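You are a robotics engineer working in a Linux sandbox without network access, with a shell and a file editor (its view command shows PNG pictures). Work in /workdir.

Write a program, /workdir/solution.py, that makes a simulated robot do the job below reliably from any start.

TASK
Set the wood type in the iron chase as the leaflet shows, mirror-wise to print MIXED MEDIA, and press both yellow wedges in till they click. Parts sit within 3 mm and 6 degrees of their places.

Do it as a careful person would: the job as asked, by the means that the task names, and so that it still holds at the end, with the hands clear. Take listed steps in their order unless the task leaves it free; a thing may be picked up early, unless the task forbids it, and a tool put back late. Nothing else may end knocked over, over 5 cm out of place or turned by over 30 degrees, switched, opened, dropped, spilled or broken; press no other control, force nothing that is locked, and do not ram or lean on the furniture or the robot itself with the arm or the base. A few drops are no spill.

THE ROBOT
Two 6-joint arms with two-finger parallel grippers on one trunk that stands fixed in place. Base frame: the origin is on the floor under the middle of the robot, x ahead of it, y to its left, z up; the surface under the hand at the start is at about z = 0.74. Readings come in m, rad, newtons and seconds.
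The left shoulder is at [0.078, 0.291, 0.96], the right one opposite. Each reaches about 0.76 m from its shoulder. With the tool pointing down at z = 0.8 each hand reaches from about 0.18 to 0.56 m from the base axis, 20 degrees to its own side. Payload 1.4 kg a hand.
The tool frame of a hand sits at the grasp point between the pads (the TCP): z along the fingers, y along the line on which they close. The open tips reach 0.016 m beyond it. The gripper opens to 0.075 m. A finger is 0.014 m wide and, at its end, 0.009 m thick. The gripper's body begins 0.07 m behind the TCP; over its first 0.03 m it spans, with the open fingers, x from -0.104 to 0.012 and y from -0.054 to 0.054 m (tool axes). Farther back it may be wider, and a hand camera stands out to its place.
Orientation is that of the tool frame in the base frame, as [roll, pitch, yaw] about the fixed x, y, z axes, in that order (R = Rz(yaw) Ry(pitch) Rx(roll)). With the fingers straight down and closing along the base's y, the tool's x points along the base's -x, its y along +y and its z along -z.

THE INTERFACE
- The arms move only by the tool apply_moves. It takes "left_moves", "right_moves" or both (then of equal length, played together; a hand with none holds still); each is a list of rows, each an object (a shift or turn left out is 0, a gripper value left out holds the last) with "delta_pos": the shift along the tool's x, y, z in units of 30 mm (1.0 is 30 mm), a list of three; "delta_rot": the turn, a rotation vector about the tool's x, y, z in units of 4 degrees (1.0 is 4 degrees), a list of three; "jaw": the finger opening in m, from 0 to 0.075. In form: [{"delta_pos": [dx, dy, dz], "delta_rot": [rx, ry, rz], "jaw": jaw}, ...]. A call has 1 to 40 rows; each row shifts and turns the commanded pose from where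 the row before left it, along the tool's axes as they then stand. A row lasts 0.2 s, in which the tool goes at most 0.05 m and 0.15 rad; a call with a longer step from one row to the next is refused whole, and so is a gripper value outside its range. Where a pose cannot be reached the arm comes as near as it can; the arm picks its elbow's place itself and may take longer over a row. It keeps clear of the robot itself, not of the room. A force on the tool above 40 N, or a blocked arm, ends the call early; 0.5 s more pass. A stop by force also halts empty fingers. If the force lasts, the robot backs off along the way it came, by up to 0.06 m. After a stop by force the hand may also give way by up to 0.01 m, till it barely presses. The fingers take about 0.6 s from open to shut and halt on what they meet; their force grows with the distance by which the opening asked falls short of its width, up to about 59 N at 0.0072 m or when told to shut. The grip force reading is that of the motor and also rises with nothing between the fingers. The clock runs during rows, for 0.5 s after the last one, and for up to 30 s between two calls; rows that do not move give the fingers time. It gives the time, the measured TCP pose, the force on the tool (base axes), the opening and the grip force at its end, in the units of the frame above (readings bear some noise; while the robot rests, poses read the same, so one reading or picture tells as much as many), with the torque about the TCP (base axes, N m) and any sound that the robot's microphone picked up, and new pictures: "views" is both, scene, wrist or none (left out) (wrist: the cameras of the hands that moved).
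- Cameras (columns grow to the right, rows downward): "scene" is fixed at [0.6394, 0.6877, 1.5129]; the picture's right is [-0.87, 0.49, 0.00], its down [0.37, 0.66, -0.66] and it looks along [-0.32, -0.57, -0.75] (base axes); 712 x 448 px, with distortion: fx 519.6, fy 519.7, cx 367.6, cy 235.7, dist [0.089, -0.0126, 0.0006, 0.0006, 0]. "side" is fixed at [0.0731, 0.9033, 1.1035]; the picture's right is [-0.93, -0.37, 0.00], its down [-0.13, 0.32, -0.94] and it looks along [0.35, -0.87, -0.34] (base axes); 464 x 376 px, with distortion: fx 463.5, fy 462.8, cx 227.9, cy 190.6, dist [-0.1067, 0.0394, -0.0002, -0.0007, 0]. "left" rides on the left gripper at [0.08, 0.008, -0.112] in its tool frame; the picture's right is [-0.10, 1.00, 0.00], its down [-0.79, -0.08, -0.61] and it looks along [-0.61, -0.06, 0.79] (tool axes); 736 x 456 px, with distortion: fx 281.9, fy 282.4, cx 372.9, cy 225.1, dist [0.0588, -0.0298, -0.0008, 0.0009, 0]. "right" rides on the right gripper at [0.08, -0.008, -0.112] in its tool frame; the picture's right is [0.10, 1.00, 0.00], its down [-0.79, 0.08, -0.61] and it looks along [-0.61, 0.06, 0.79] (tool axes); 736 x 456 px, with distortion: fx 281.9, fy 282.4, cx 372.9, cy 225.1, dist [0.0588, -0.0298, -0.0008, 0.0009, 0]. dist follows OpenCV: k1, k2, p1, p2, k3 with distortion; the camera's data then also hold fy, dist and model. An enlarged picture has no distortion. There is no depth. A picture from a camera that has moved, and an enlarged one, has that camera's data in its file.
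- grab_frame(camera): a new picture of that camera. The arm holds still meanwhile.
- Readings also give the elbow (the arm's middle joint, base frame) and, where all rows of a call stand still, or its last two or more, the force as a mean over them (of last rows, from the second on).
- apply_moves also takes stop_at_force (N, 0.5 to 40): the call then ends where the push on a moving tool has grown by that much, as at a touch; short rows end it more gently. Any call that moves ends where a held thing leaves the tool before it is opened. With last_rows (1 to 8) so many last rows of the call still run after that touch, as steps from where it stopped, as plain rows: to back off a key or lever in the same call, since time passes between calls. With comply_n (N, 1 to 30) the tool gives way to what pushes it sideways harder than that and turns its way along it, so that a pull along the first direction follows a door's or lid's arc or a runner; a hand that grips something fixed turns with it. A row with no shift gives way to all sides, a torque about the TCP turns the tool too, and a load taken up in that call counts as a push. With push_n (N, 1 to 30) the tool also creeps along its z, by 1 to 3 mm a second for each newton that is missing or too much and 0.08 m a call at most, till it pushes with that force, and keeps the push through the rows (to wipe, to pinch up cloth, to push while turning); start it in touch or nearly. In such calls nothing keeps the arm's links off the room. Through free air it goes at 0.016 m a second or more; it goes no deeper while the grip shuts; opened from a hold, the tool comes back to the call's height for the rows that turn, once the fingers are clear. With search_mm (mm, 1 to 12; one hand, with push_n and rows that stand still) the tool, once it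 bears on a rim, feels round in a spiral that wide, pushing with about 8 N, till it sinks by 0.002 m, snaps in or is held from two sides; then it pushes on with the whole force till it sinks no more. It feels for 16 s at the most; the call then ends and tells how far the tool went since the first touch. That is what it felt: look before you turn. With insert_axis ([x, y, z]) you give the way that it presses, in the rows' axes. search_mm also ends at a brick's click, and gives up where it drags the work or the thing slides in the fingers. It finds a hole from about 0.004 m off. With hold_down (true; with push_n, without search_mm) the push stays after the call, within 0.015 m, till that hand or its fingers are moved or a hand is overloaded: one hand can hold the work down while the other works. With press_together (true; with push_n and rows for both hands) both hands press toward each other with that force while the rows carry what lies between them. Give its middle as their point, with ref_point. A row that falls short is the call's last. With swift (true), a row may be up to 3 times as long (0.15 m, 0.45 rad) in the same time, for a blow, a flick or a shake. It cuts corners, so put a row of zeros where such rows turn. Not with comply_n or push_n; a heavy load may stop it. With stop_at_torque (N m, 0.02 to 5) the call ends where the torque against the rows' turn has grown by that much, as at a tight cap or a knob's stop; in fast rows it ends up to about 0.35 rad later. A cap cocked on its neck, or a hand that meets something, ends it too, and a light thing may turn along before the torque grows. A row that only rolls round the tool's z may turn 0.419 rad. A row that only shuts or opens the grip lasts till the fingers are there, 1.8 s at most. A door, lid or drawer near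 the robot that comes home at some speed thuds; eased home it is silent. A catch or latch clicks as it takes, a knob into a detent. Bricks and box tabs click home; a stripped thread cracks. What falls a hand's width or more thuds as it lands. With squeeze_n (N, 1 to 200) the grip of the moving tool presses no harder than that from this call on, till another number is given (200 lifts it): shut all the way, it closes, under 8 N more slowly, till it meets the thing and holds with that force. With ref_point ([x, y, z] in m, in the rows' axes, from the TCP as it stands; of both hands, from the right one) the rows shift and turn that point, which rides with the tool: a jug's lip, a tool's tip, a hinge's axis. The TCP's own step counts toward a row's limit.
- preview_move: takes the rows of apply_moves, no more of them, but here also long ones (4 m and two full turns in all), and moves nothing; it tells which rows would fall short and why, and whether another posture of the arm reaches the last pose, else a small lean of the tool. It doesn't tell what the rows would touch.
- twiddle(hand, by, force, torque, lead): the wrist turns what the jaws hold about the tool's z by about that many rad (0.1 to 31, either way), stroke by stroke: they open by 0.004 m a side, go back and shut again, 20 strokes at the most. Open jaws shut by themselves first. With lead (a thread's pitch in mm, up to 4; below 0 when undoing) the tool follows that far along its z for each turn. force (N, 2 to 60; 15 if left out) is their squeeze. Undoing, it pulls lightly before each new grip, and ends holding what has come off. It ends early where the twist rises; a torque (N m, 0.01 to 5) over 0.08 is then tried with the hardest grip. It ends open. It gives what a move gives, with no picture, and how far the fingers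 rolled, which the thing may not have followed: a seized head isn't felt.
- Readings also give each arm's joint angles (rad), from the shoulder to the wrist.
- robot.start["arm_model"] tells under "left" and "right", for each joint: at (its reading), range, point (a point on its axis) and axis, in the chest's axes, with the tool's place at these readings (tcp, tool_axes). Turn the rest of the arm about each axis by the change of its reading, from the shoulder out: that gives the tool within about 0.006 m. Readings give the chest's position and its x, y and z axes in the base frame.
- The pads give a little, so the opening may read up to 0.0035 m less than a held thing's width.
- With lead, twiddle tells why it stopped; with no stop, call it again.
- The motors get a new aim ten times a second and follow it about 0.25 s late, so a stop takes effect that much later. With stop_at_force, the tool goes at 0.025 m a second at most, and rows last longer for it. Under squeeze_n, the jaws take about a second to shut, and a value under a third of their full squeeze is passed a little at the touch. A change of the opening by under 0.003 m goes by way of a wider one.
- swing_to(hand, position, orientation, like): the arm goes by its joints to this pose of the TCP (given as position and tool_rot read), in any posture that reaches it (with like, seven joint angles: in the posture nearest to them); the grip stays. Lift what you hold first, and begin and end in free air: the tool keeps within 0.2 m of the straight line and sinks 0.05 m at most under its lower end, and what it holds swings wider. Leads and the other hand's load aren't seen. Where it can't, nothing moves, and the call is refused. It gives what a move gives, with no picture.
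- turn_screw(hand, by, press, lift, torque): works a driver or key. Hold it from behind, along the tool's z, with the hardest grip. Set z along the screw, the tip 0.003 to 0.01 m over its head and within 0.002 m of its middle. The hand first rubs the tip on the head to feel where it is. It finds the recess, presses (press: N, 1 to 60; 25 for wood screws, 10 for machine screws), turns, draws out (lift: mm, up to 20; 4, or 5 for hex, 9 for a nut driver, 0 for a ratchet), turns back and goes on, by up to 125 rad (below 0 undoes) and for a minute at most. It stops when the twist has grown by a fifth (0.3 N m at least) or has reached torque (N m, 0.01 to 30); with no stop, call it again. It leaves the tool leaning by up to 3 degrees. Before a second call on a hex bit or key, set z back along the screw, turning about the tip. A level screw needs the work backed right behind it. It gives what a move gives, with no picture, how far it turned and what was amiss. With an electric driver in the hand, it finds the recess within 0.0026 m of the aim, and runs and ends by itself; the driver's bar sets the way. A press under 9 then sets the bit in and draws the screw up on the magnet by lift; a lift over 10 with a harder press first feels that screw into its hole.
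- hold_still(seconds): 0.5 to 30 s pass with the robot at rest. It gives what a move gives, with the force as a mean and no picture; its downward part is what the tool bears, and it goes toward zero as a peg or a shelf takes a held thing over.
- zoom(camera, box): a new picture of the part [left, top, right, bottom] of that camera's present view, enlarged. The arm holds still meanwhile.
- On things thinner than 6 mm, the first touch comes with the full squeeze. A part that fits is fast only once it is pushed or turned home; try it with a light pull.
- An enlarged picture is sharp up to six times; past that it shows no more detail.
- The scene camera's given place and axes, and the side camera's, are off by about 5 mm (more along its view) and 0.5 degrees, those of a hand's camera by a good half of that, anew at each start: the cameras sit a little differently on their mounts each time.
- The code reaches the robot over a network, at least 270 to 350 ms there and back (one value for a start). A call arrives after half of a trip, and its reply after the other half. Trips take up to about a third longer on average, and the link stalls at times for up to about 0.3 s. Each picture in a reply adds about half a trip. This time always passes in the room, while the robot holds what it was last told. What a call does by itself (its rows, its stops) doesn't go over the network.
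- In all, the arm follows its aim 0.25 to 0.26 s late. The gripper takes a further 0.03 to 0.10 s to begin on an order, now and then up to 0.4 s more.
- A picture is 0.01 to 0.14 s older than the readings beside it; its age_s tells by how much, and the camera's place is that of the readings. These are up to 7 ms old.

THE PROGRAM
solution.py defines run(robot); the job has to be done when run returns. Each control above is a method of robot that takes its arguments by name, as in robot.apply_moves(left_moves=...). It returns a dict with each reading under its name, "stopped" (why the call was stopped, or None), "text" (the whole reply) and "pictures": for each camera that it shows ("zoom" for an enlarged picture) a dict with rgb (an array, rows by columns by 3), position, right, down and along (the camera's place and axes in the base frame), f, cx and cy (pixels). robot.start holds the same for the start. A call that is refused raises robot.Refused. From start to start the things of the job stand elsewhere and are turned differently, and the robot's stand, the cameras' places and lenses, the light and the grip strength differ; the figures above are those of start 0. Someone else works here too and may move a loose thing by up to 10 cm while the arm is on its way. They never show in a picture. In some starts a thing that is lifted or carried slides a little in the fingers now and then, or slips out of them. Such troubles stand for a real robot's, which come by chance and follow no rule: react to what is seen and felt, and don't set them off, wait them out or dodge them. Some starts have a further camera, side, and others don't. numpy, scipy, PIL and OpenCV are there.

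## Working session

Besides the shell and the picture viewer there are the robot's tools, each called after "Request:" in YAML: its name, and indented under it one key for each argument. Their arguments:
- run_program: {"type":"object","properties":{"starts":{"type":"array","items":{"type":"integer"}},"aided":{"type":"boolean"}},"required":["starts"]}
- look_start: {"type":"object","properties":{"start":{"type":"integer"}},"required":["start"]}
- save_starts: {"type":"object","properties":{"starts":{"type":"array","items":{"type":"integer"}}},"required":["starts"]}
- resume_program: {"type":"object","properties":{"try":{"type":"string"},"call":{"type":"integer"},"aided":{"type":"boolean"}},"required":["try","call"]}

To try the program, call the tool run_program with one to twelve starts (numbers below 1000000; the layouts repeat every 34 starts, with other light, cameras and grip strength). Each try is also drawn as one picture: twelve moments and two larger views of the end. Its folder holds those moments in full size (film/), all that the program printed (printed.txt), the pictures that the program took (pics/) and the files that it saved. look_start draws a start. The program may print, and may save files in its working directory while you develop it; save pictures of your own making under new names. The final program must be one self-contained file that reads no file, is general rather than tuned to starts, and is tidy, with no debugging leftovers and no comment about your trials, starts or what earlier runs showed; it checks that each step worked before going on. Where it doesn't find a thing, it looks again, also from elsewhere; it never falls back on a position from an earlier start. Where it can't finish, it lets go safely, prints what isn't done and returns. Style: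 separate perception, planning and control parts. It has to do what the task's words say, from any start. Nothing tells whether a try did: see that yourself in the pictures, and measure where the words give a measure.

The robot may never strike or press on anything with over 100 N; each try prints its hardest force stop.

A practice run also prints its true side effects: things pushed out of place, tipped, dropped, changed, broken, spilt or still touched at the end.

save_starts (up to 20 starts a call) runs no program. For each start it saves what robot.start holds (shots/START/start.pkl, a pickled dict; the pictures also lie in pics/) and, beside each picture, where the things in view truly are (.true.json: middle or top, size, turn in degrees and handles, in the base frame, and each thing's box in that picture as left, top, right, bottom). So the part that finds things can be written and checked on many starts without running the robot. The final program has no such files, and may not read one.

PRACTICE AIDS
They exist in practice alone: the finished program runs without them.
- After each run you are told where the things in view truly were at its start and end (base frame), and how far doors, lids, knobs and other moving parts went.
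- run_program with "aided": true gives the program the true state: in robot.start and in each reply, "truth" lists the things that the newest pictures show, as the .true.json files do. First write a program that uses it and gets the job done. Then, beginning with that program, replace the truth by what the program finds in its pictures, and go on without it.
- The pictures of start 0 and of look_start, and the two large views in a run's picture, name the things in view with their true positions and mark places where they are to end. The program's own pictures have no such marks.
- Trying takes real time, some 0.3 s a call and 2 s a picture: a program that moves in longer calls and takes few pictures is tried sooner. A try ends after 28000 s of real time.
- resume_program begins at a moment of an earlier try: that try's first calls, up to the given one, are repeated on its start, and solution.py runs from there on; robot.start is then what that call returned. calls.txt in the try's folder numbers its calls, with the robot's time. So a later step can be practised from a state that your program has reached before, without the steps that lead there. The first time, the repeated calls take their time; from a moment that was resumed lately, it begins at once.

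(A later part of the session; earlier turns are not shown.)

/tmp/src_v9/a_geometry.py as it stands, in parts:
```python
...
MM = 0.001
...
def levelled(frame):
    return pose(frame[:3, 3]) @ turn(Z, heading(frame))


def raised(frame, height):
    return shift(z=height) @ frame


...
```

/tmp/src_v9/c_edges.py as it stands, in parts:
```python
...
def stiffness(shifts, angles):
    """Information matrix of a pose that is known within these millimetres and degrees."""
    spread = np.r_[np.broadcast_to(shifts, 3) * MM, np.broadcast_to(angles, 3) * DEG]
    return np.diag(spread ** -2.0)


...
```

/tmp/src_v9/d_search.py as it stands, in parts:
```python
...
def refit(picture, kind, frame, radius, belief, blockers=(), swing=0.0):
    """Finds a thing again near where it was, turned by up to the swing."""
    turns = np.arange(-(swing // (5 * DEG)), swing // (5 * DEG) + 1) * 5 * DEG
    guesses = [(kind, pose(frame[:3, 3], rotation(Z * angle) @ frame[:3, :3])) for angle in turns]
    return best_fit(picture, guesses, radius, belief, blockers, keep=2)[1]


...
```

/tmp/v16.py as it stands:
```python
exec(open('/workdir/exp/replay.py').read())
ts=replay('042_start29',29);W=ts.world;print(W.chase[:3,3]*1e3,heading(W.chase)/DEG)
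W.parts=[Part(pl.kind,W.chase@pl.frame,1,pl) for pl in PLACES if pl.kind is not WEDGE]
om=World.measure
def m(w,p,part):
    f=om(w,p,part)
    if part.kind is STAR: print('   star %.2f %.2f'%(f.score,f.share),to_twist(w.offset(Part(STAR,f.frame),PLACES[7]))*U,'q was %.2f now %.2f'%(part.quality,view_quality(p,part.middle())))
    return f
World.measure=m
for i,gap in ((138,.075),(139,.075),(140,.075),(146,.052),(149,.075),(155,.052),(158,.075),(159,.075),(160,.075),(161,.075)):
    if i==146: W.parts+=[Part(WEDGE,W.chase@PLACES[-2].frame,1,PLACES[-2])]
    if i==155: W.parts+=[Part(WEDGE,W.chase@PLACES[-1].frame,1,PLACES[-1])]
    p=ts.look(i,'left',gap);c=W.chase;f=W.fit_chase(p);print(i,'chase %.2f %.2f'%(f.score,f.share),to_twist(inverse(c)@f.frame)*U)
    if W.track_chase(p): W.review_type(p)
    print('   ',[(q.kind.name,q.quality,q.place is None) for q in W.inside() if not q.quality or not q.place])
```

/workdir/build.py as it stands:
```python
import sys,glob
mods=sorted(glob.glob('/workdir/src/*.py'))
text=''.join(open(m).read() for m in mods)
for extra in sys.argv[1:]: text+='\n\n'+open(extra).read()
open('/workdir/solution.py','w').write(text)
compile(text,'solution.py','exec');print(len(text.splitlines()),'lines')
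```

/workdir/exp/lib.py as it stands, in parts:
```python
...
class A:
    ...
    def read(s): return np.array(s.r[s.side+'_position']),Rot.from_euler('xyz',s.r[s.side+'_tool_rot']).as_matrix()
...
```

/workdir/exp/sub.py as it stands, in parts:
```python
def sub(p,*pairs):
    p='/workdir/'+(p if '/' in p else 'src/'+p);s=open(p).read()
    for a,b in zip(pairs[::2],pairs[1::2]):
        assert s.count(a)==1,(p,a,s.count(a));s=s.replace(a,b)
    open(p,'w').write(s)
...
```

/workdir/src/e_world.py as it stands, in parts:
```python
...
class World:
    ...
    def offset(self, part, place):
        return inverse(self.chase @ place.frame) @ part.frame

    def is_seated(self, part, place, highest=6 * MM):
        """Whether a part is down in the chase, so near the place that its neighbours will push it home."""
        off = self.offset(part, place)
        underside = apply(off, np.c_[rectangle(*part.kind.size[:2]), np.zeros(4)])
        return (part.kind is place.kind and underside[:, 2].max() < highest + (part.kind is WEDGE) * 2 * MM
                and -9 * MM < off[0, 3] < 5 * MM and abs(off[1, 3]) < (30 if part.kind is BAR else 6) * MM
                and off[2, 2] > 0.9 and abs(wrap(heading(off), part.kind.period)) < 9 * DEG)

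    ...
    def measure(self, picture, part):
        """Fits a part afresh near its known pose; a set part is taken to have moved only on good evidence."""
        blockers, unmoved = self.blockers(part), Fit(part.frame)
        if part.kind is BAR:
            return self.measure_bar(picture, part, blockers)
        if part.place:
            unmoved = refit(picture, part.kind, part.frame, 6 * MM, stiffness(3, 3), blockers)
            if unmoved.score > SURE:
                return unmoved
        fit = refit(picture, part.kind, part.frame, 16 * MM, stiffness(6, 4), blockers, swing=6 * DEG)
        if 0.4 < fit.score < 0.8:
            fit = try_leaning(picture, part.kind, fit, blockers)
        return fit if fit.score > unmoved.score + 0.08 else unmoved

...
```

```bash
cd /workdir; export OMP_NUM_THREADS=1 OPENBLAS_NUM_THREADS=1; cp -r src /tmp/src_v10; python3 - <<'E'
exec(open('/workdir/exp/sub.py').read())
sub('src/e_world.py',
'''    def is_seated(self, part, place, highest=6 * MM):''',
'''    def bedded(self, part):
        """The pose of a set part, put level on the chase's floor."""
        off = levelled(self.offset(part, part.place))
        return self.chase @ part.place.frame @ raised(off, -off[2, 3])

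    def is_seated(self, part, place, highest=6 * MM):''',
'''            unmoved = refit(picture, part.kind, part.frame, 6 * MM, stiffness(3, 3), blockers)
''',
'''            start = self.bedded(part) if part.quality else part.frame
            unmoved = refit(picture, part.kind, start, 6 * MM, stiffness(3, 3), blockers)
''')
E
python3 build.py; time python3 /tmp/v16.py; sed -n 1,80p src/d_search.py
```

```text
2393 lines
[431.9 122.2 744.8] -17.1740400051586
138 chase 0.88 0.55 [ 2.7  2.1  1.8 -0.3 -0.1  0.3]
   star 0.77 0.89 [-0.4 -1.7  1.3  0.1 -1.1 -0. ] q was 1.00 now 1.39
    []
139 chase 0.82 0.59 [-1.3 -0.8 -0.4  0.2  0.2 -0.2]
   star 0.78 0.81 [-0.3 -1.5  1.3 -0.1 -1.4  0.2] q was 1.39 now 1.09
    []
140 chase 0.87 0.42 [ 0.3 -2.   0.2 -0.1 -0.1 -0.2]
   star 0.79 0.89 [-0.6 -1.5  1.7  0.8 -1.   0.2] q was 1.09 now 1.59
    []
146 chase 0.87 0.34 [ 0.3  1.7 -0.7  0.   0.1  0.1]
    []
149 chase 0.88 0.30 [ 0.1 -0.6 -0.1 -0.1 -0.  -0. ]
    []
155 chase 0.85 0.66 [ 1.7 -1.9  0.7  0.  -0.2  0.1]
    []
158 chase 0.86 0.50 [-2.1  0.3 -0.6  0.3  0.2 -0.2]
    []
159 chase 0.88 0.55 [ 0.6  3.4  0.2 -0.2 -0.1  0.3]
   star 0.77 0.89 [-0.9 -1.7  1.9  0.3 -1.   0.1] q was 1.59 now 1.40
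    []
160 chase 0.83 0.53 [-1.5 -1.4  0.3 -0.1  0.2 -0.1]
   star 0.77 0.83 [-0.  -1.5  1.1  0.3 -1.6  0.1] q was 1.40 now 1.09
    []
161 chase 0.86 0.42 [ 0.7 -1.4  0.1 -0.1 -0.2 -0.2]
   star 0.79 0.89 [-0.4 -1.3  1.3  1.3 -1.   0.2] q was 1.09 now 1.57
    []


# ======================================================================================
# Perception: searching a picture
# ======================================================================================

CELL = 2.5 * MM
MAP_CORNER, MAP_SHAPE = np.array([0.10, -0.72]), (304, 576)
MAP_POINTS = MAP_CORNER + CELL * np.moveaxis(np.indices(MAP_SHAPE), 0, -1)
CLOSE_FIT, WIDE_FIT = (3, 2, 2, 1.5, 1.2, 1.2), (7, 5, 4, 3, 3, 2, 2, 1.5, 1.2, 1.2)


def overhead(picture, height):
    """The colours of a level plane on the map's grid, and the cells that the picture shows."""
    points = np.dstack([MAP_POINTS, np.full(MAP_SHAPE, height)])
    pixels = picture.project(points)
    steep = unit(picture.camera[:3, 3] - points)[..., 2] > 0.35
    return picture.sample(pixels), picture.shows(pixels) & steep


def peaks(response, spacing, least):
    """Cells where the response is highest within the spacing, the strongest first."""
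    size = int(spacing / CELL) * 2 + 1
    cells = np.argwhere((response >= cv2.dilate(response, np.ones((size, size)))) & (response > least))
    return sorted(map(tuple, cells), key=lambda cell: -response[cell])


def lumps(picture, region, known):
    """Points of the region where the colours are as busy as on a small part, the busiest first;
    what the known boxes cover does not count."""
    colours, seen = overhead(picture, MAT_TOP + 20 * MM)
    if not (seen & region).any():
        return []
    red, green, blue = np.moveaxis(colours, -1, 0)
    busy = np.max([np.abs(channel - cv2.GaussianBlur(channel, (0, 0), 4 * MM / CELL))
                   for channel in (red, 1.5 * blue - 0.75 * red, 1.5 * (green - blue))], 0)
    cells = np.c_[MAP_POINTS[seen], np.full(seen.sum(), MAT_TOP + 20 * MM)]
    eye = picture.camera[:3, 3]
    busy[seen] *= ~behind_boxes(cells + 0.05 * unit(cells - eye), eye, known)
    total, weight = (cv2.GaussianBlur((image * seen).astype(np.float32), (0, 0), 12 * MM / CELL) for image in (busy, 1))
    response = total / (weight + 0.05) / (np.median(colours[seen]) + 20) * (seen & region)
    return [np.r_[MAP_POINTS[cell], MAT_TOP + 20 * MM] for cell in peaks(response.astype(np.float32), 16 * MM, 0.11)]


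def strips(picture, region, length, width, height):
    """Poses of the three most marked reddish strips of this size in the region."""
    colours, seen = overhead(picture, MAT_TOP + height)
    redness = ((colours[..., 0] - colours[..., 1]) / (colours.sum(-1) + 30) * seen).astype(np.float32)
    side, across = max(MAP_SHAPE), round((width + 8 * MM) / CELL)
    best, best_angle = np.zeros(MAP_SHAPE, np.float32), np.zeros(MAP_SHAPE)
    for angle in range(0, 180, 5):
        spin = cv2.getRotationMatrix2D((MAP_SHAPE[1] / 2, MAP_SHAPE[0] / 2), angle, 1)
        spin[1, 2] += (side - MAP_SHAPE[0]) / 2
        turned = cv2.blur(cv2.warpAffine(redness, spin, (side, side)), (3, int(width / CELL) - 1))
        ridge = turned - np.maximum(np.roll(turned, across, 0), np.roll(turned, -across, 0))
        ridge = cv2.blur(np.sqrt(np.maximum(ridge - 0.02, 0)), (int(length / CELL), 1))
        ridge = cv2.warpAffine(ridge, spin, MAP_SHAPE[::-1], flags=cv2.WARP_INVERSE_MAP | cv2.INTER_LINEAR)
        best_angle[ridge > best] = 90 - angle
        best = np.maximum(best, ridge)
    return [shift(*MAP_POINTS[cell], MAT_TOP) @ turn(Z, best_angle[cell] * DEG)
            for cell in peaks((best * region).astype(np.float32), 0.04, 0.15)[:3]]


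def slide(picture, outline, frame, radius, blockers=(), heights=(0.0,), points=60):
    """The shift of an outline, level within the radius, that suits the picture best, and how well."""
    edges = visible_edges(picture, outline, frame, blockers)
    if edges.share < 0.2:
        return 0.0, frame
    shrink = max(1, round(1.2 * picture.detail(frame[:3, 3])))
    falls, some = picture.colour_falls(shrink), slice(None, None, max(1, len(edges.trust) // points))
    steps = np.linspace(-radius, radius, 2 * int(radius / (1.4 * MM)) + 1)
    shifts = np.stack(np.meshgrid(steps, steps, heights), -1).reshape(-1, 3)
    placed, pixel = apply(frame, edges.point[some]), edges.pixel[some, None]
    slopes = (picture.project(placed[:, None] + MM * np.eye(3)) - pixel) / MM
    columns, rows = np.moveaxis(((pixel + shifts @ slopes) / shrink + 0.5).astype(int), -1, 0)
    cells = np.clip(rows, 0, falls.shape[0] - 1) * falls.shape[1] + np.clip(columns, 0, falls.shape[1] - 1)
    plain = ~edges.colour[some].any(1)
    colour = np.where(plain[:, None], 0.2, edges.colour[some])
    weights = (edges.across[some, :, None] * colour[:, None]).reshape(-1, 6, 1).astype(np.float32)
    strength = (falls.reshape(-1, 6).take(cells, 0) @ weights)[..., 0]
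real	0m18.302s
user	0m18.082s
sys	0m0.212s
```

```bash
cd /workdir; export OMP_NUM_THREADS=1 OPENBLAS_NUM_THREADS=1; python3 build.py; python3 exp/dry.py 13 | tail -5; cp solution.py /tmp/solution_v11.py; grep -n "truth\|open(\|import os\|pickle" solution.py; awk 'length>120' solution.py | wc -l; cat exp/check.py
```

```text
2393 lines
The type is set and both wedges have clicked.
13 rows 2792 calls 283 pics 157 cpu 21
0
# measures a pasted "truly, at the end" line, or the last truth of an aided run, against the leaflet
import re,sys,numpy as np
ROWS={30.1:[('letter m',36),('letter i',17),('letter x',30),('letter e',25),('letter d',28),('red diamond',34),('yellow wedge',18.85)],
      -27.9:[('blue star',31),('letter m',36),('letter e',25),('letter d',28),('letter i',17),('letter a',33),('yellow wedge',18.85)]}
def check(T):
    (_,c,a),=[t for t in T if 'chase' in t[0]];R=np.array([[np.cos(np.radians(a)),np.sin(np.radians(a))],[-np.sin(np.radians(a)),np.cos(np.radians(a))]])
    P=[('spacing bar',1.4,1.1,3)]
    for y,row in ROWS.items():
        e=94.4
        for n,w in row: P.append((n,e-w/2,y,8 if 'wedge' in n else 9));e-=w
    worst=(0,'');wa=0
    for n,x,y,z in P:
        d,b=min((np.linalg.norm(np.r_[R@(p-c)[:2]*1e3-(x,y),(p-c)[2]*1e3-z]),b) for m,p,b in T if n in m)
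        per=360 if n in('letter m','letter e','letter d','letter a') else 180
        worst=max(worst,(round(d,1),n));wa=max(wa,abs((b-a+per/2)%per-per/2))
    return worst,wa
if __name__=='__main__':
    for l in sys.stdin:
        T=[(n.strip(),np.array(eval(p)),float(a)) for n,p,a in re.findall(r'([a-z ]+) middle (\[[^\]]*\]), turned (-?[\d.]+)',l)]
        if T: print(l[:8],check(T))
```

Request:
run_program:
  starts: [32,33]

```text
start 32: the program ran to its end; ended at 964 s after 449 calls; force stops 0; side effects: none; picture: runs/045_start32/film.png
truly, at the start (base frame, m): iron chase middle [0.423, -0.007, 0.754], turned -91.0 degrees; letter m block middle [0.44, 0.382, 0.758], turned 76.0 degrees; letter i block middle [0.616, -0.159, 0.758], turned -83.0 degrees; letter x block middle [0.303, 0.039, 0.752], turned -14.0 degrees; letter e block middle [0.375, -0.371, 0.758], turned 163.0 degrees; letter d block middle [0.32, 0.312, 0.756], turned 33.0 degrees; red diamond block middle [0.43, -0.401, 0.757], turned 17.0 degrees; blue star block middle [0.366, 0.167, 0.758], turned -61.0 degrees; letter m block middle [0.443, 0.201, 0.758], turned -42.0 degrees; letter e block middle [0.545, -0.28, 0.758], turned 112.0 degrees; letter d block middle [0.434, 0.298, 0.758], turned 3.0 degrees; letter i block middle [0.298, -0.246, 0.748], turned 0.0 degrees; letter a block middle [0.538, 0.345, 0.758], turned 103.0 degrees; spacing bar middle [0.57, 0.043, 0.752], turned -104.0 degrees; yellow wedge middle [0.502, 0.231, 0.756], turned 16.0 degrees; yellow wedge middle [0.403, -0.246, 0.756], turned -69.0 degrees
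truly, at the end (base frame, m): iron chase middle [0.423, -0.008, 0.754], turned -91.0 degrees; letter m block middle [0.393, -0.052, 0.763], turned -91.0 degrees; letter i block middle [0.395, 0.028, 0.763], turned 89.0 degrees; letter x block middle [0.453, -0.034, 0.763], turned 89.0 degrees; letter e block middle [0.453, -0.006, 0.763], turned -91.0 degrees; letter d block middle [0.453, 0.02, 0.763], turned -91.0 degrees; red diamond block middle [0.454, 0.051, 0.763], turned 89.0 degrees; blue star block middle [0.393, -0.085, 0.763], turned -91.0 degrees; letter m block middle [0.452, -0.084, 0.763], turned -91.0 degrees; letter e block middle [0.394, -0.021, 0.763], turned -91.0 degrees; letter d block middle [0.394, 0.005, 0.763], turned -91.0 degrees; letter i block middle [0.452, -0.057, 0.763], turned 89.0 degrees; letter a block middle [0.395, 0.053, 0.763], turned -91.0 degrees; spacing bar middle [0.424, -0.008, 0.757], turned -91.0 degrees; yellow wedge middle [0.454, 0.078, 0.762], turned -91.0 degrees; yellow wedge middle [0.395, 0.079, 0.762], turned 89.0 degrees
Setback: the fingers do not get around the letter I.
Setback: the fingers do not get around the letter I.
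The type is set and both wedges have clicked.

start 33: the program ran to its end; ended at 968 s after 441 calls; force stops 0; side effects: none; picture: runs/045_start33/film.png
truly, at the start (base frame, m): iron chase middle [0.332, 0.0, 0.754], turned -90.0 degrees; letter m block middle [0.423, 0.356, 0.758], turned -85.0 degrees; letter i block middle [0.534, -0.131, 0.758], turned 31.0 degrees; letter x block middle [0.276, 0.249, 0.758], turned -95.0 degrees; letter e block middle [0.487, -0.302, 0.758], turned 126.0 degrees; letter d block middle [0.222, 0.315, 0.756], turned 58.0 degrees; red diamond block middle [0.276, -0.368, 0.758], turned -117.0 degrees; blue star block middle [0.418, -0.286, 0.758], turned -53.0 degrees; letter m block middle [0.205, -0.094, 0.752], turned -4.0 degrees; letter e block middle [0.523, -0.191, 0.758], turned 134.0 degrees; letter d block middle [0.226, 0.012, 0.756], turned -171.0 degrees; letter i block middle [0.462, -0.385, 0.758], turned 163.0 degrees; letter a block middle [0.333, 0.353, 0.758], turned 78.0 degrees; spacing bar middle [0.436, 0.288, 0.752], turned 1.0 degrees; yellow wedge middle [0.469, 0.198, 0.756], turned 164.0 degrees; yellow wedge middle [0.26, -0.281, 0.756], turned -69.0 degrees
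truly, at the end (base frame, m): iron chase middle [0.333, 0.0, 0.754], turned -90.0 degrees; letter m block middle [0.362, -0.076, 0.763], turned -90.0 degrees; letter i block middle [0.303, 0.034, 0.763], turned -90.0 degrees; letter x block middle [0.362, -0.026, 0.763], turned 90.0 degrees; letter e block middle [0.362, 0.001, 0.763], turned -90.0 degrees; letter d block middle [0.362, 0.028, 0.763], turned -90.0 degrees; red diamond block middle [0.362, 0.059, 0.763], turned 90.0 degrees; blue star block middle [0.303, -0.079, 0.763], turned 90.0 degrees; letter m block middle [0.303, -0.045, 0.763], turned -90.0 degrees; letter e block middle [0.303, -0.015, 0.763], turned -90.0 degrees; letter d block middle [0.303, 0.012, 0.763], turned -90.0 degrees; letter i block middle [0.362, -0.05, 0.763], turned -90.0 degrees; letter a block middle [0.303, 0.059, 0.763], turned -90.0 degrees; spacing bar middle [0.333, -0.001, 0.757], turned -90.0 degrees; yellow wedge middle [0.362, 0.085, 0.762], turned 91.0 degrees; yellow wedge middle [0.303, 0.085, 0.762], turned 89.0 degrees
Setback: the letter M has shifted in the fingers.
The type is set and both wedges have clicked.
```

```bash
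cd /workdir; python3 exp/check.py <<'E'
32 iron chase middle [0.423, -0.008, 0.754], turned -91.0 degrees; letter m block middle [0.393, -0.052, 0.763], turned -91.0 degrees; letter i block middle [0.395, 0.028, 0.763], turned 89.0 degrees; letter x block middle [0.453, -0.034, 0.763], turned 89.0 degrees; letter e block middle [0.453, -0.006, 0.763], turned -91.0 degrees; letter d block middle [0.453, 0.02, 0.763], turned -91.0 degrees; red diamond block middle [0.454, 0.051, 0.763], turned 89.0 degrees; blue star block middle [0.393, -0.085, 0.763], turned -91.0 degrees; letter m block middle [0.452, -0.084, 0.763], turned -91.0 degrees; letter e block middle [0.394, -0.021, 0.763], turned -91.0 degrees; letter d block middle [0.394, 0.005, 0.763], turned -91.0 degrees; letter i block middle [0.452, -0.057, 0.763], turned 89.0 degrees; letter a block middle [0.395, 0.053, 0.763], turned -91.0 degrees; spacing bar middle [0.424, -0.008, 0.757], turned -91.0 degrees; yellow wedge middle [0.454, 0.078, 0.762], turned -91.0 degrees; yellow wedge middle [0.395, 0.079, 0.762], turned 89.0 degrees
33 iron chase middle [0.333, 0.0, 0.754], turned -90.0 degrees; letter m block middle [0.362, -0.076, 0.763], turned -90.0 degrees; letter i block middle [0.303, 0.034, 0.763], turned -90.0 degrees; letter x block middle [0.362, -0.026, 0.763], turned 90.0 degrees; letter e block middle [0.362, 0.001, 0.763], turned -90.0 degrees; letter d block middle [0.362, 0.028, 0.763], turned -90.0 degrees; red diamond block middle [0.362, 0.059, 0.763], turned 90.0 degrees; blue star block middle [0.303, -0.079, 0.763], turned 90.0 degrees; letter m block middle [0.303, -0.045, 0.763], turned -90.0 degrees; letter e block middle [0.303, -0.015, 0.763], turned -90.0 degrees; letter d block middle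 [0.303, 0.012, 0.763], turned -90.0 degrees; letter i block middle [0.362, -0.05, 0.763], turned -90.0 degrees; letter a block middle [0.303, 0.059, 0.763], turned -90.0 degrees; spacing bar middle [0.333, -0.001, 0.757], turned -90.0 degrees; yellow wedge middle [0.362, 0.085, 0.762], turned 91.0 degrees; yellow wedge middle [0.303, 0.085, 0.762], turned 89.0 degrees
E
ls runs/045_start32 runs/045_start32/film
```

```text
32 iron  ((np.float64(2.2), 'yellow wedge'), 0)
33 iron  ((np.float64(2.1), 'yellow wedge'), 1.0)
runs/045_start32:
calls.txt
film
film.png
pics
printed.txt
solution.py

runs/045_start32/film:
00_0s.png
01_39s.png
02_74s.png
03_114s.png
04_168s.png
05_220s.png
06_312s.png
07_396s.png
08_553s.png
09_767s.png
10_854s.png
11_964s.png
```

View /workdir/runs/045_start32/film.png

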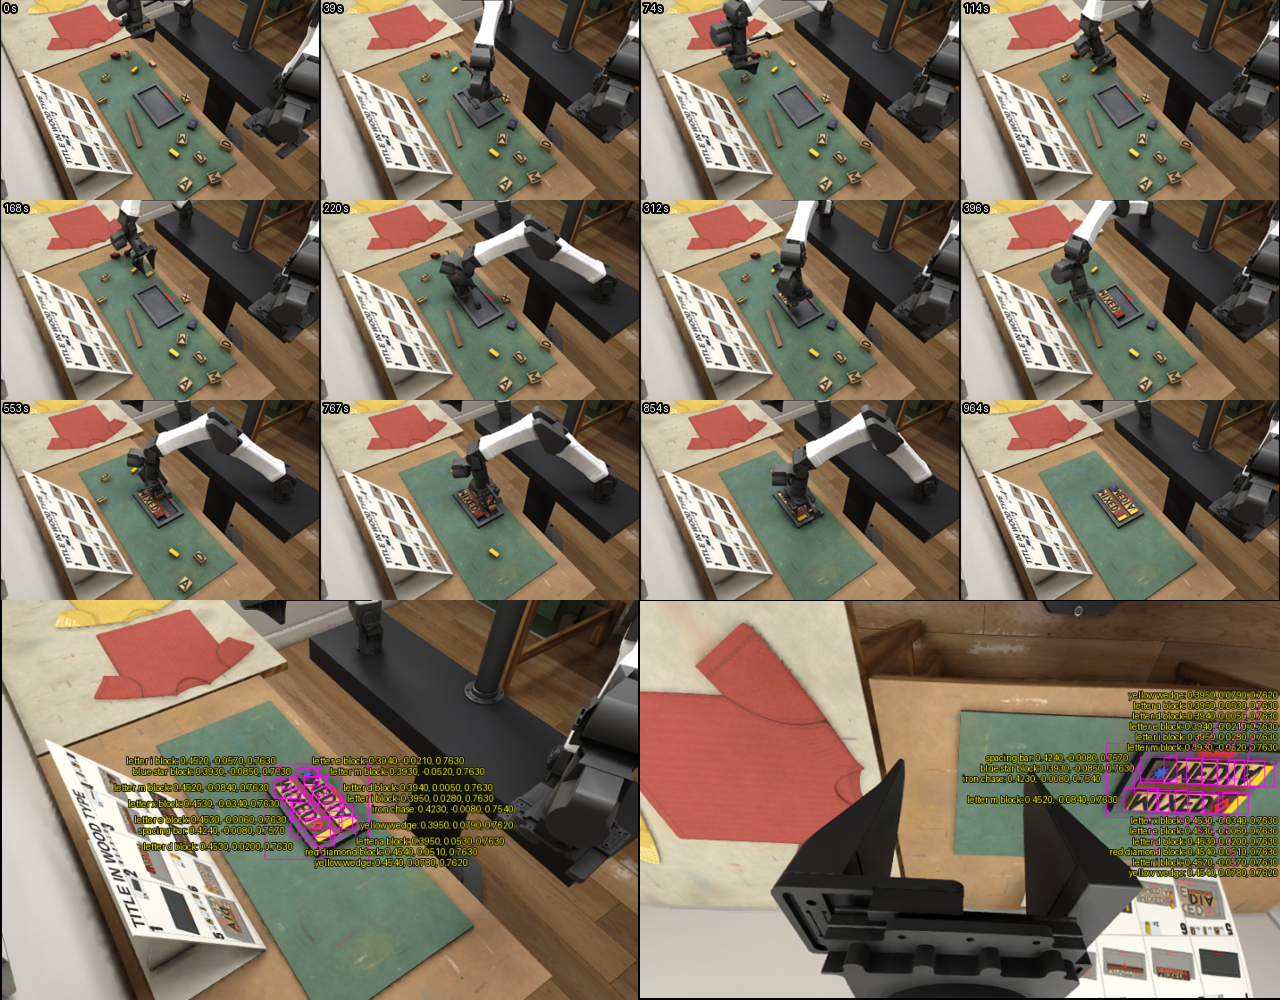

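Request:
run_program:
  starts: [1021,1058,1095,1132,1169]

```text
start 1021: the program ran to its end; ended at 938 s after 419 calls; force stops 0; side effects: none; picture: runs/046_start1021/film.png
truly, at the start (base frame, m): iron chase middle [0.382, 0.05, 0.754], turned -90.0 degrees; letter m block middle [0.395, 0.439, 0.758], turned 8.0 degrees; letter i block middle [0.27, 0.031, 0.755], turned 138.0 degrees; letter x block middle [0.25, 0.165, 0.752], turned 8.0 degrees; letter e block middle [0.556, -0.109, 0.758], turned 12.0 degrees; letter d block middle [0.384, 0.259, 0.758], turned 74.0 degrees; red diamond block middle [0.531, -0.327, 0.758], turned 168.0 degrees; blue star block middle [0.548, -0.237, 0.758], turned -59.0 degrees; letter m block middle [0.273, 0.283, 0.756], turned -157.0 degrees; letter e block middle [0.346, -0.196, 0.758], turned 24.0 degrees; letter d block middle [0.489, 0.069, 0.758], turned -95.0 degrees; letter i block middle [0.346, -0.253, 0.758], turned -39.0 degrees; letter a block middle [0.579, 0.3, 0.758], turned -154.0 degrees; spacing bar middle [0.558, 0.094, 0.752], turned 92.0 degrees; yellow wedge middle [0.258, 0.113, 0.75], turned -53.0 degrees; yellow wedge middle [0.439, -0.241, 0.756], turned -109.0 degrees
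truly, at the end (base frame, m): iron chase middle [0.383, 0.05, 0.754], turned -90.0 degrees; letter m block middle [0.412, -0.026, 0.763], turned -90.0 degrees; letter i block middle [0.353, 0.084, 0.763], turned 90.0 degrees; letter x block middle [0.412, 0.024, 0.763], turned -90.0 degrees; letter e block middle [0.353, 0.035, 0.763], turned -90.0 degrees; letter d block middle [0.412, 0.078, 0.763], turned -90.0 degrees; red diamond block middle [0.412, 0.109, 0.763], turned -90.0 degrees; blue star block middle [0.353, -0.029, 0.763], turned -90.0 degrees; letter m block middle [0.353, 0.005, 0.763], turned -90.0 degrees; letter e block middle [0.412, 0.051, 0.763], turned -90.0 degrees; letter d block middle [0.353, 0.062, 0.763], turned -90.0 degrees; letter i block middle [0.412, 0.0, 0.763], turned 90.0 degrees; letter a block middle [0.353, 0.109, 0.763], turned -90.0 degrees; spacing bar middle [0.383, 0.05, 0.757], turned -90.0 degrees; yellow wedge middle [0.412, 0.135, 0.762], turned 90.0 degrees; yellow wedge middle [0.353, 0.135, 0.762], turned -90.0 degrees
The type is set and both wedges have clicked.

start 1058: the program ran to its end; ended at 1073 s after 472 calls; force stops 0; side effects: none; picture: runs/046_start1058/film.png
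truly, at the start (base frame, m): iron chase middle [0.415, 0.005, 0.754], turned 88.0 degrees; letter m block middle [0.489, 0.392, 0.758], turned -103.0 degrees; letter i block middle [0.504, -0.326, 0.758], turned 39.0 degrees; letter x block middle [0.371, 0.171, 0.758], turned -96.0 degrees; letter e block middle [0.553, -0.074, 0.758], turned -85.0 degrees; letter d block middle [0.584, 0.36, 0.758], turned -17.0 degrees; red diamond block middle [0.337, -0.257, 0.758], turned 143.0 degrees; blue star block middle [0.308, -0.015, 0.752], turned 103.0 degrees; letter m block middle [0.335, 0.357, 0.758], turned 105.0 degrees; letter e block middle [0.517, 0.127, 0.758], turned 15.0 degrees; letter d block middle [0.397, 0.288, 0.758], turned 19.0 degrees; letter i block middle [0.607, -0.132, 0.758], turned -141.0 degrees; letter a block middle [0.593, 0.285, 0.758], turned -105.0 degrees; spacing bar middle [0.589, 0.131, 0.752], turned -91.0 degrees; yellow wedge middle [0.632, 0.171, 0.756], turned -54.0 degrees; yellow wedge middle [0.557, -0.315, 0.756], turned 94.0 degrees
truly, at the end (base frame, m): iron chase middle [0.415, 0.005, 0.754], turned 88.0 degrees; letter m block middle [0.446, 0.049, 0.763], turned 88.0 degrees; letter i block middle [0.387, 0.056, 0.763], turned 88.0 degrees; letter x block middle [0.386, 0.032, 0.763], turned 88.0 degrees; letter e block middle [0.445, 0.019, 0.763], turned 88.0 degrees; letter d block middle [0.444, -0.008, 0.763], turned 88.0 degrees; red diamond block middle [0.383, -0.053, 0.763], turned -92.0 degrees; blue star block middle [0.447, 0.083, 0.763], turned 88.0 degrees; letter m block middle [0.388, 0.082, 0.763], turned 88.0 degrees; letter e block middle [0.385, 0.005, 0.763], turned 88.0 degrees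; letter d block middle [0.384, -0.022, 0.763], turned 88.0 degrees; letter i block middle [0.443, -0.03, 0.763], turned -92.0 degrees; letter a block middle [0.442, -0.055, 0.763], turned 88.0 degrees; spacing bar middle [0.415, 0.005, 0.757], turned -92.0 degrees; yellow wedge middle [0.441, -0.081, 0.762], turned -92.0 degrees; yellow wedge middle [0.382, -0.079, 0.762], turned 88.0 degrees
Setback: the letter X is not where it was.
Setback: the letter X lies otherwise than thought.
Setback: the spacing bar lies otherwise than thought.
The type is set and both wedges have clicked.

start 1095: the program ran to its end; ended at 900 s after 438 calls; force stops 0; side effects: none; picture: runs/046_start1095/film.png
truly, at the start (base frame, m): iron chase middle [0.511, 0.105, 0.754], turned -2.0 degrees; letter m block middle [0.422, 0.483, 0.758], turned -110.0 degrees; letter i block middle [0.324, -0.006, 0.756], turned 118.0 degrees; letter x block middle [0.567, 0.396, 0.758], turned -96.0 degrees; letter e block middle [0.302, 0.059, 0.752], turned -17.0 degrees; letter d block middle [0.614, 0.264, 0.758], turned -115.0 degrees; red diamond block middle [0.59, -0.044, 0.758], turned -177.0 degrees; blue star block middle [0.48, 0.243, 0.758], turned 91.0 degrees; letter m block middle [0.336, 0.37, 0.758], turned -40.0 degrees; letter e block middle [0.514, -0.086, 0.758], turned -77.0 degrees; letter d block middle [0.312, 0.292, 0.755], turned -52.0 degrees; letter i block middle [0.356, -0.17, 0.758], turned -106.0 degrees; letter a block middle [0.501, 0.472, 0.758], turned 54.0 degrees; spacing bar middle [0.479, 0.316, 0.752], turned -175.0 degrees; yellow wedge middle [0.644, 0.207, 0.756], turned -3.0 degrees; yellow wedge middle [0.354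, -0.076, 0.756], turned 117.0 degrees
truly, at the end (base frame, m): iron chase middle [0.512, 0.105, 0.754], turned -2.0 degrees; letter m block middle [0.556, 0.074, 0.763], turned -2.0 degrees; letter i block middle [0.562, 0.133, 0.763], turned 178.0 degrees; letter x block middle [0.539, 0.134, 0.763], turned 178.0 degrees; letter e block middle [0.511, 0.135, 0.763], turned -2.0 degrees; letter d block middle [0.499, 0.076, 0.763], turned -2.0 degrees; red diamond block middle [0.454, 0.137, 0.763], turned 178.0 degrees; blue star block middle [0.589, 0.074, 0.763], turned 178.0 degrees; letter m block middle [0.589, 0.133, 0.763], turned -2.0 degrees; letter e block middle [0.525, 0.075, 0.763], turned -2.0 degrees; letter d block middle [0.485, 0.136, 0.763], turned -2.0 degrees; letter i block middle [0.476, 0.077, 0.763], turned -2.0 degrees; letter a block middle [0.451, 0.077, 0.763], turned -2.0 degrees; spacing bar middle [0.512, 0.105, 0.757], turned 178.0 degrees; yellow wedge middle [0.426, 0.078, 0.762], turned -3.0 degrees; yellow wedge middle [0.427, 0.137, 0.762], turned 178.0 degrees
The type is set and both wedges have clicked.

start 1132: the program ran to its end; ended at 1021 s after 472 calls; force stops 0; side effects: none; picture: runs/046_start1132/film.png
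truly, at the start (base frame, m): iron chase middle [0.482, 0.05, 0.754], turned -90.0 degrees; letter m block middle [0.649, -0.007, 0.758], turned 12.0 degrees; letter i block middle [0.647, 0.072, 0.758], turned 78.0 degrees; letter x block middle [0.651, 0.223, 0.758], turned -141.0 degrees; letter e block middle [0.63, -0.327, 0.758], turned -131.0 degrees; letter d block middle [0.521, 0.407, 0.758], turned -52.0 degrees; red diamond block middle [0.575, -0.3, 0.758], turned -178.0 degrees; blue star block middle [0.642, -0.156, 0.758], turned 59.0 degrees; letter m block middle [0.583, 0.06, 0.758], turned -175.0 degrees; letter e block middle [0.388, -0.263, 0.758], turned -139.0 degrees; letter d block middle [0.435, 0.384, 0.758], turned -118.0 degrees; letter i block middle [0.636, -0.279, 0.758], turned -79.0 degrees; letter a block middle [0.366, 0.344, 0.755], turned 68.0 degrees; spacing bar middle [0.572, 0.347, 0.752], turned -1.0 degrees; yellow wedge middle [0.371, 0.265, 0.754], turned -51.0 degrees; yellow wedge middle [0.508, -0.209, 0.756], turned 54.0 degrees
truly, at the end (base frame, m): iron chase middle [0.483, 0.049, 0.754], turned -90.0 degrees; letter m block middle [0.453, 0.005, 0.763], turned -90.0 degrees; letter i block middle [0.454, 0.084, 0.763], turned -90.0 degrees; letter x block middle [0.512, 0.024, 0.763], turned 90.0 degrees; letter e block middle [0.454, 0.035, 0.763], turned -90.0 degrees; letter d block middle [0.512, 0.078, 0.763], turned -90.0 degrees; red diamond block middle [0.512, 0.109, 0.763], turned 90.0 degrees; blue star block middle [0.453, -0.029, 0.763], turned 90.0 degrees; letter m block middle [0.512, -0.026, 0.763], turned -90.0 degrees; letter e block middle [0.512, 0.051, 0.763], turned -90.0 degrees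; letter d block middle [0.453, 0.062, 0.763], turned -90.0 degrees; letter i block middle [0.512, 0.0, 0.763], turned -90.0 degrees; letter a block middle [0.454, 0.109, 0.763], turned -90.0 degrees; spacing bar middle [0.483, 0.049, 0.757], turned -90.0 degrees; yellow wedge middle [0.512, 0.135, 0.762], turned 90.0 degrees; yellow wedge middle [0.453, 0.135, 0.762], turned 90.0 degrees
The type is set and both wedges have clicked.

start 1169: the program ran to its end; ended at 961 s after 413 calls; force stops 0; side effects: none; picture: runs/046_start1169/film.png
truly, at the start (base frame, m): iron chase middle [0.432, 0.05, 0.754], turned -90.0 degrees; letter m block middle [0.63, 0.12, 0.758], turned -89.0 degrees; letter i block middle [0.41, -0.095, 0.758], turned 106.0 degrees; letter x block middle [0.382, 0.269, 0.758], turned 61.0 degrees; letter e block middle [0.443, -0.277, 0.758], turned -86.0 degrees; letter d block middle [0.454, 0.211, 0.758], turned -97.0 degrees; red diamond block middle [0.61, -0.165, 0.758], turned -14.0 degrees; blue star block middle [0.323, 0.127, 0.756], turned -43.0 degrees; letter m block middle [0.565, 0.325, 0.758], turned 48.0 degrees; letter e block middle [0.349, -0.232, 0.758], turned -102.0 degrees; letter d block middle [0.313, -0.005, 0.755], turned -51.0 degrees; letter i block middle [0.377, -0.32, 0.758], turned 96.0 degrees; letter a block middle [0.458, 0.429, 0.758], turned -50.0 degrees; spacing bar middle [0.538, -0.219, 0.752], turned 86.0 degrees; yellow wedge middle [0.602, -0.092, 0.756], turned 93.0 degrees; yellow wedge middle [0.437, -0.387, 0.75], turned 85.0 degrees
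truly, at the end (base frame, m): iron chase middle [0.433, 0.05, 0.754], turned -90.0 degrees; letter m block middle [0.403, 0.005, 0.763], turned -90.0 degrees; letter i block middle [0.462, 0.0, 0.763], turned 90.0 degrees; letter x block middle [0.462, 0.024, 0.763], turned -90.0 degrees; letter e block middle [0.403, 0.035, 0.763], turned -90.0 degrees; letter d block middle [0.462, 0.078, 0.763], turned -90.0 degrees; red diamond block middle [0.462, 0.109, 0.763], turned 90.0 degrees; blue star block middle [0.403, -0.029, 0.763], turned 90.0 degrees; letter m block middle [0.462, -0.026, 0.763], turned -90.0 degrees; letter e block middle [0.462, 0.051, 0.763], turned -90.0 degrees; letter d block middle [0.403, 0.062, 0.763], turned -90.0 degrees; letter i block middle [0.403, 0.084, 0.763], turned -90.0 degrees; letter a block middle [0.403, 0.109, 0.763], turned -90.0 degrees; spacing bar middle [0.433, 0.049, 0.757], turned -90.0 degrees; yellow wedge middle [0.403, 0.135, 0.762], turned 90.0 degrees; yellow wedge middle [0.462, 0.135, 0.762], turned -90.0 degrees
Setback: the yellow wedge lies otherwise than thought.
Setback: the letter X is not where it was.
The type is set and both wedges have clicked.
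```

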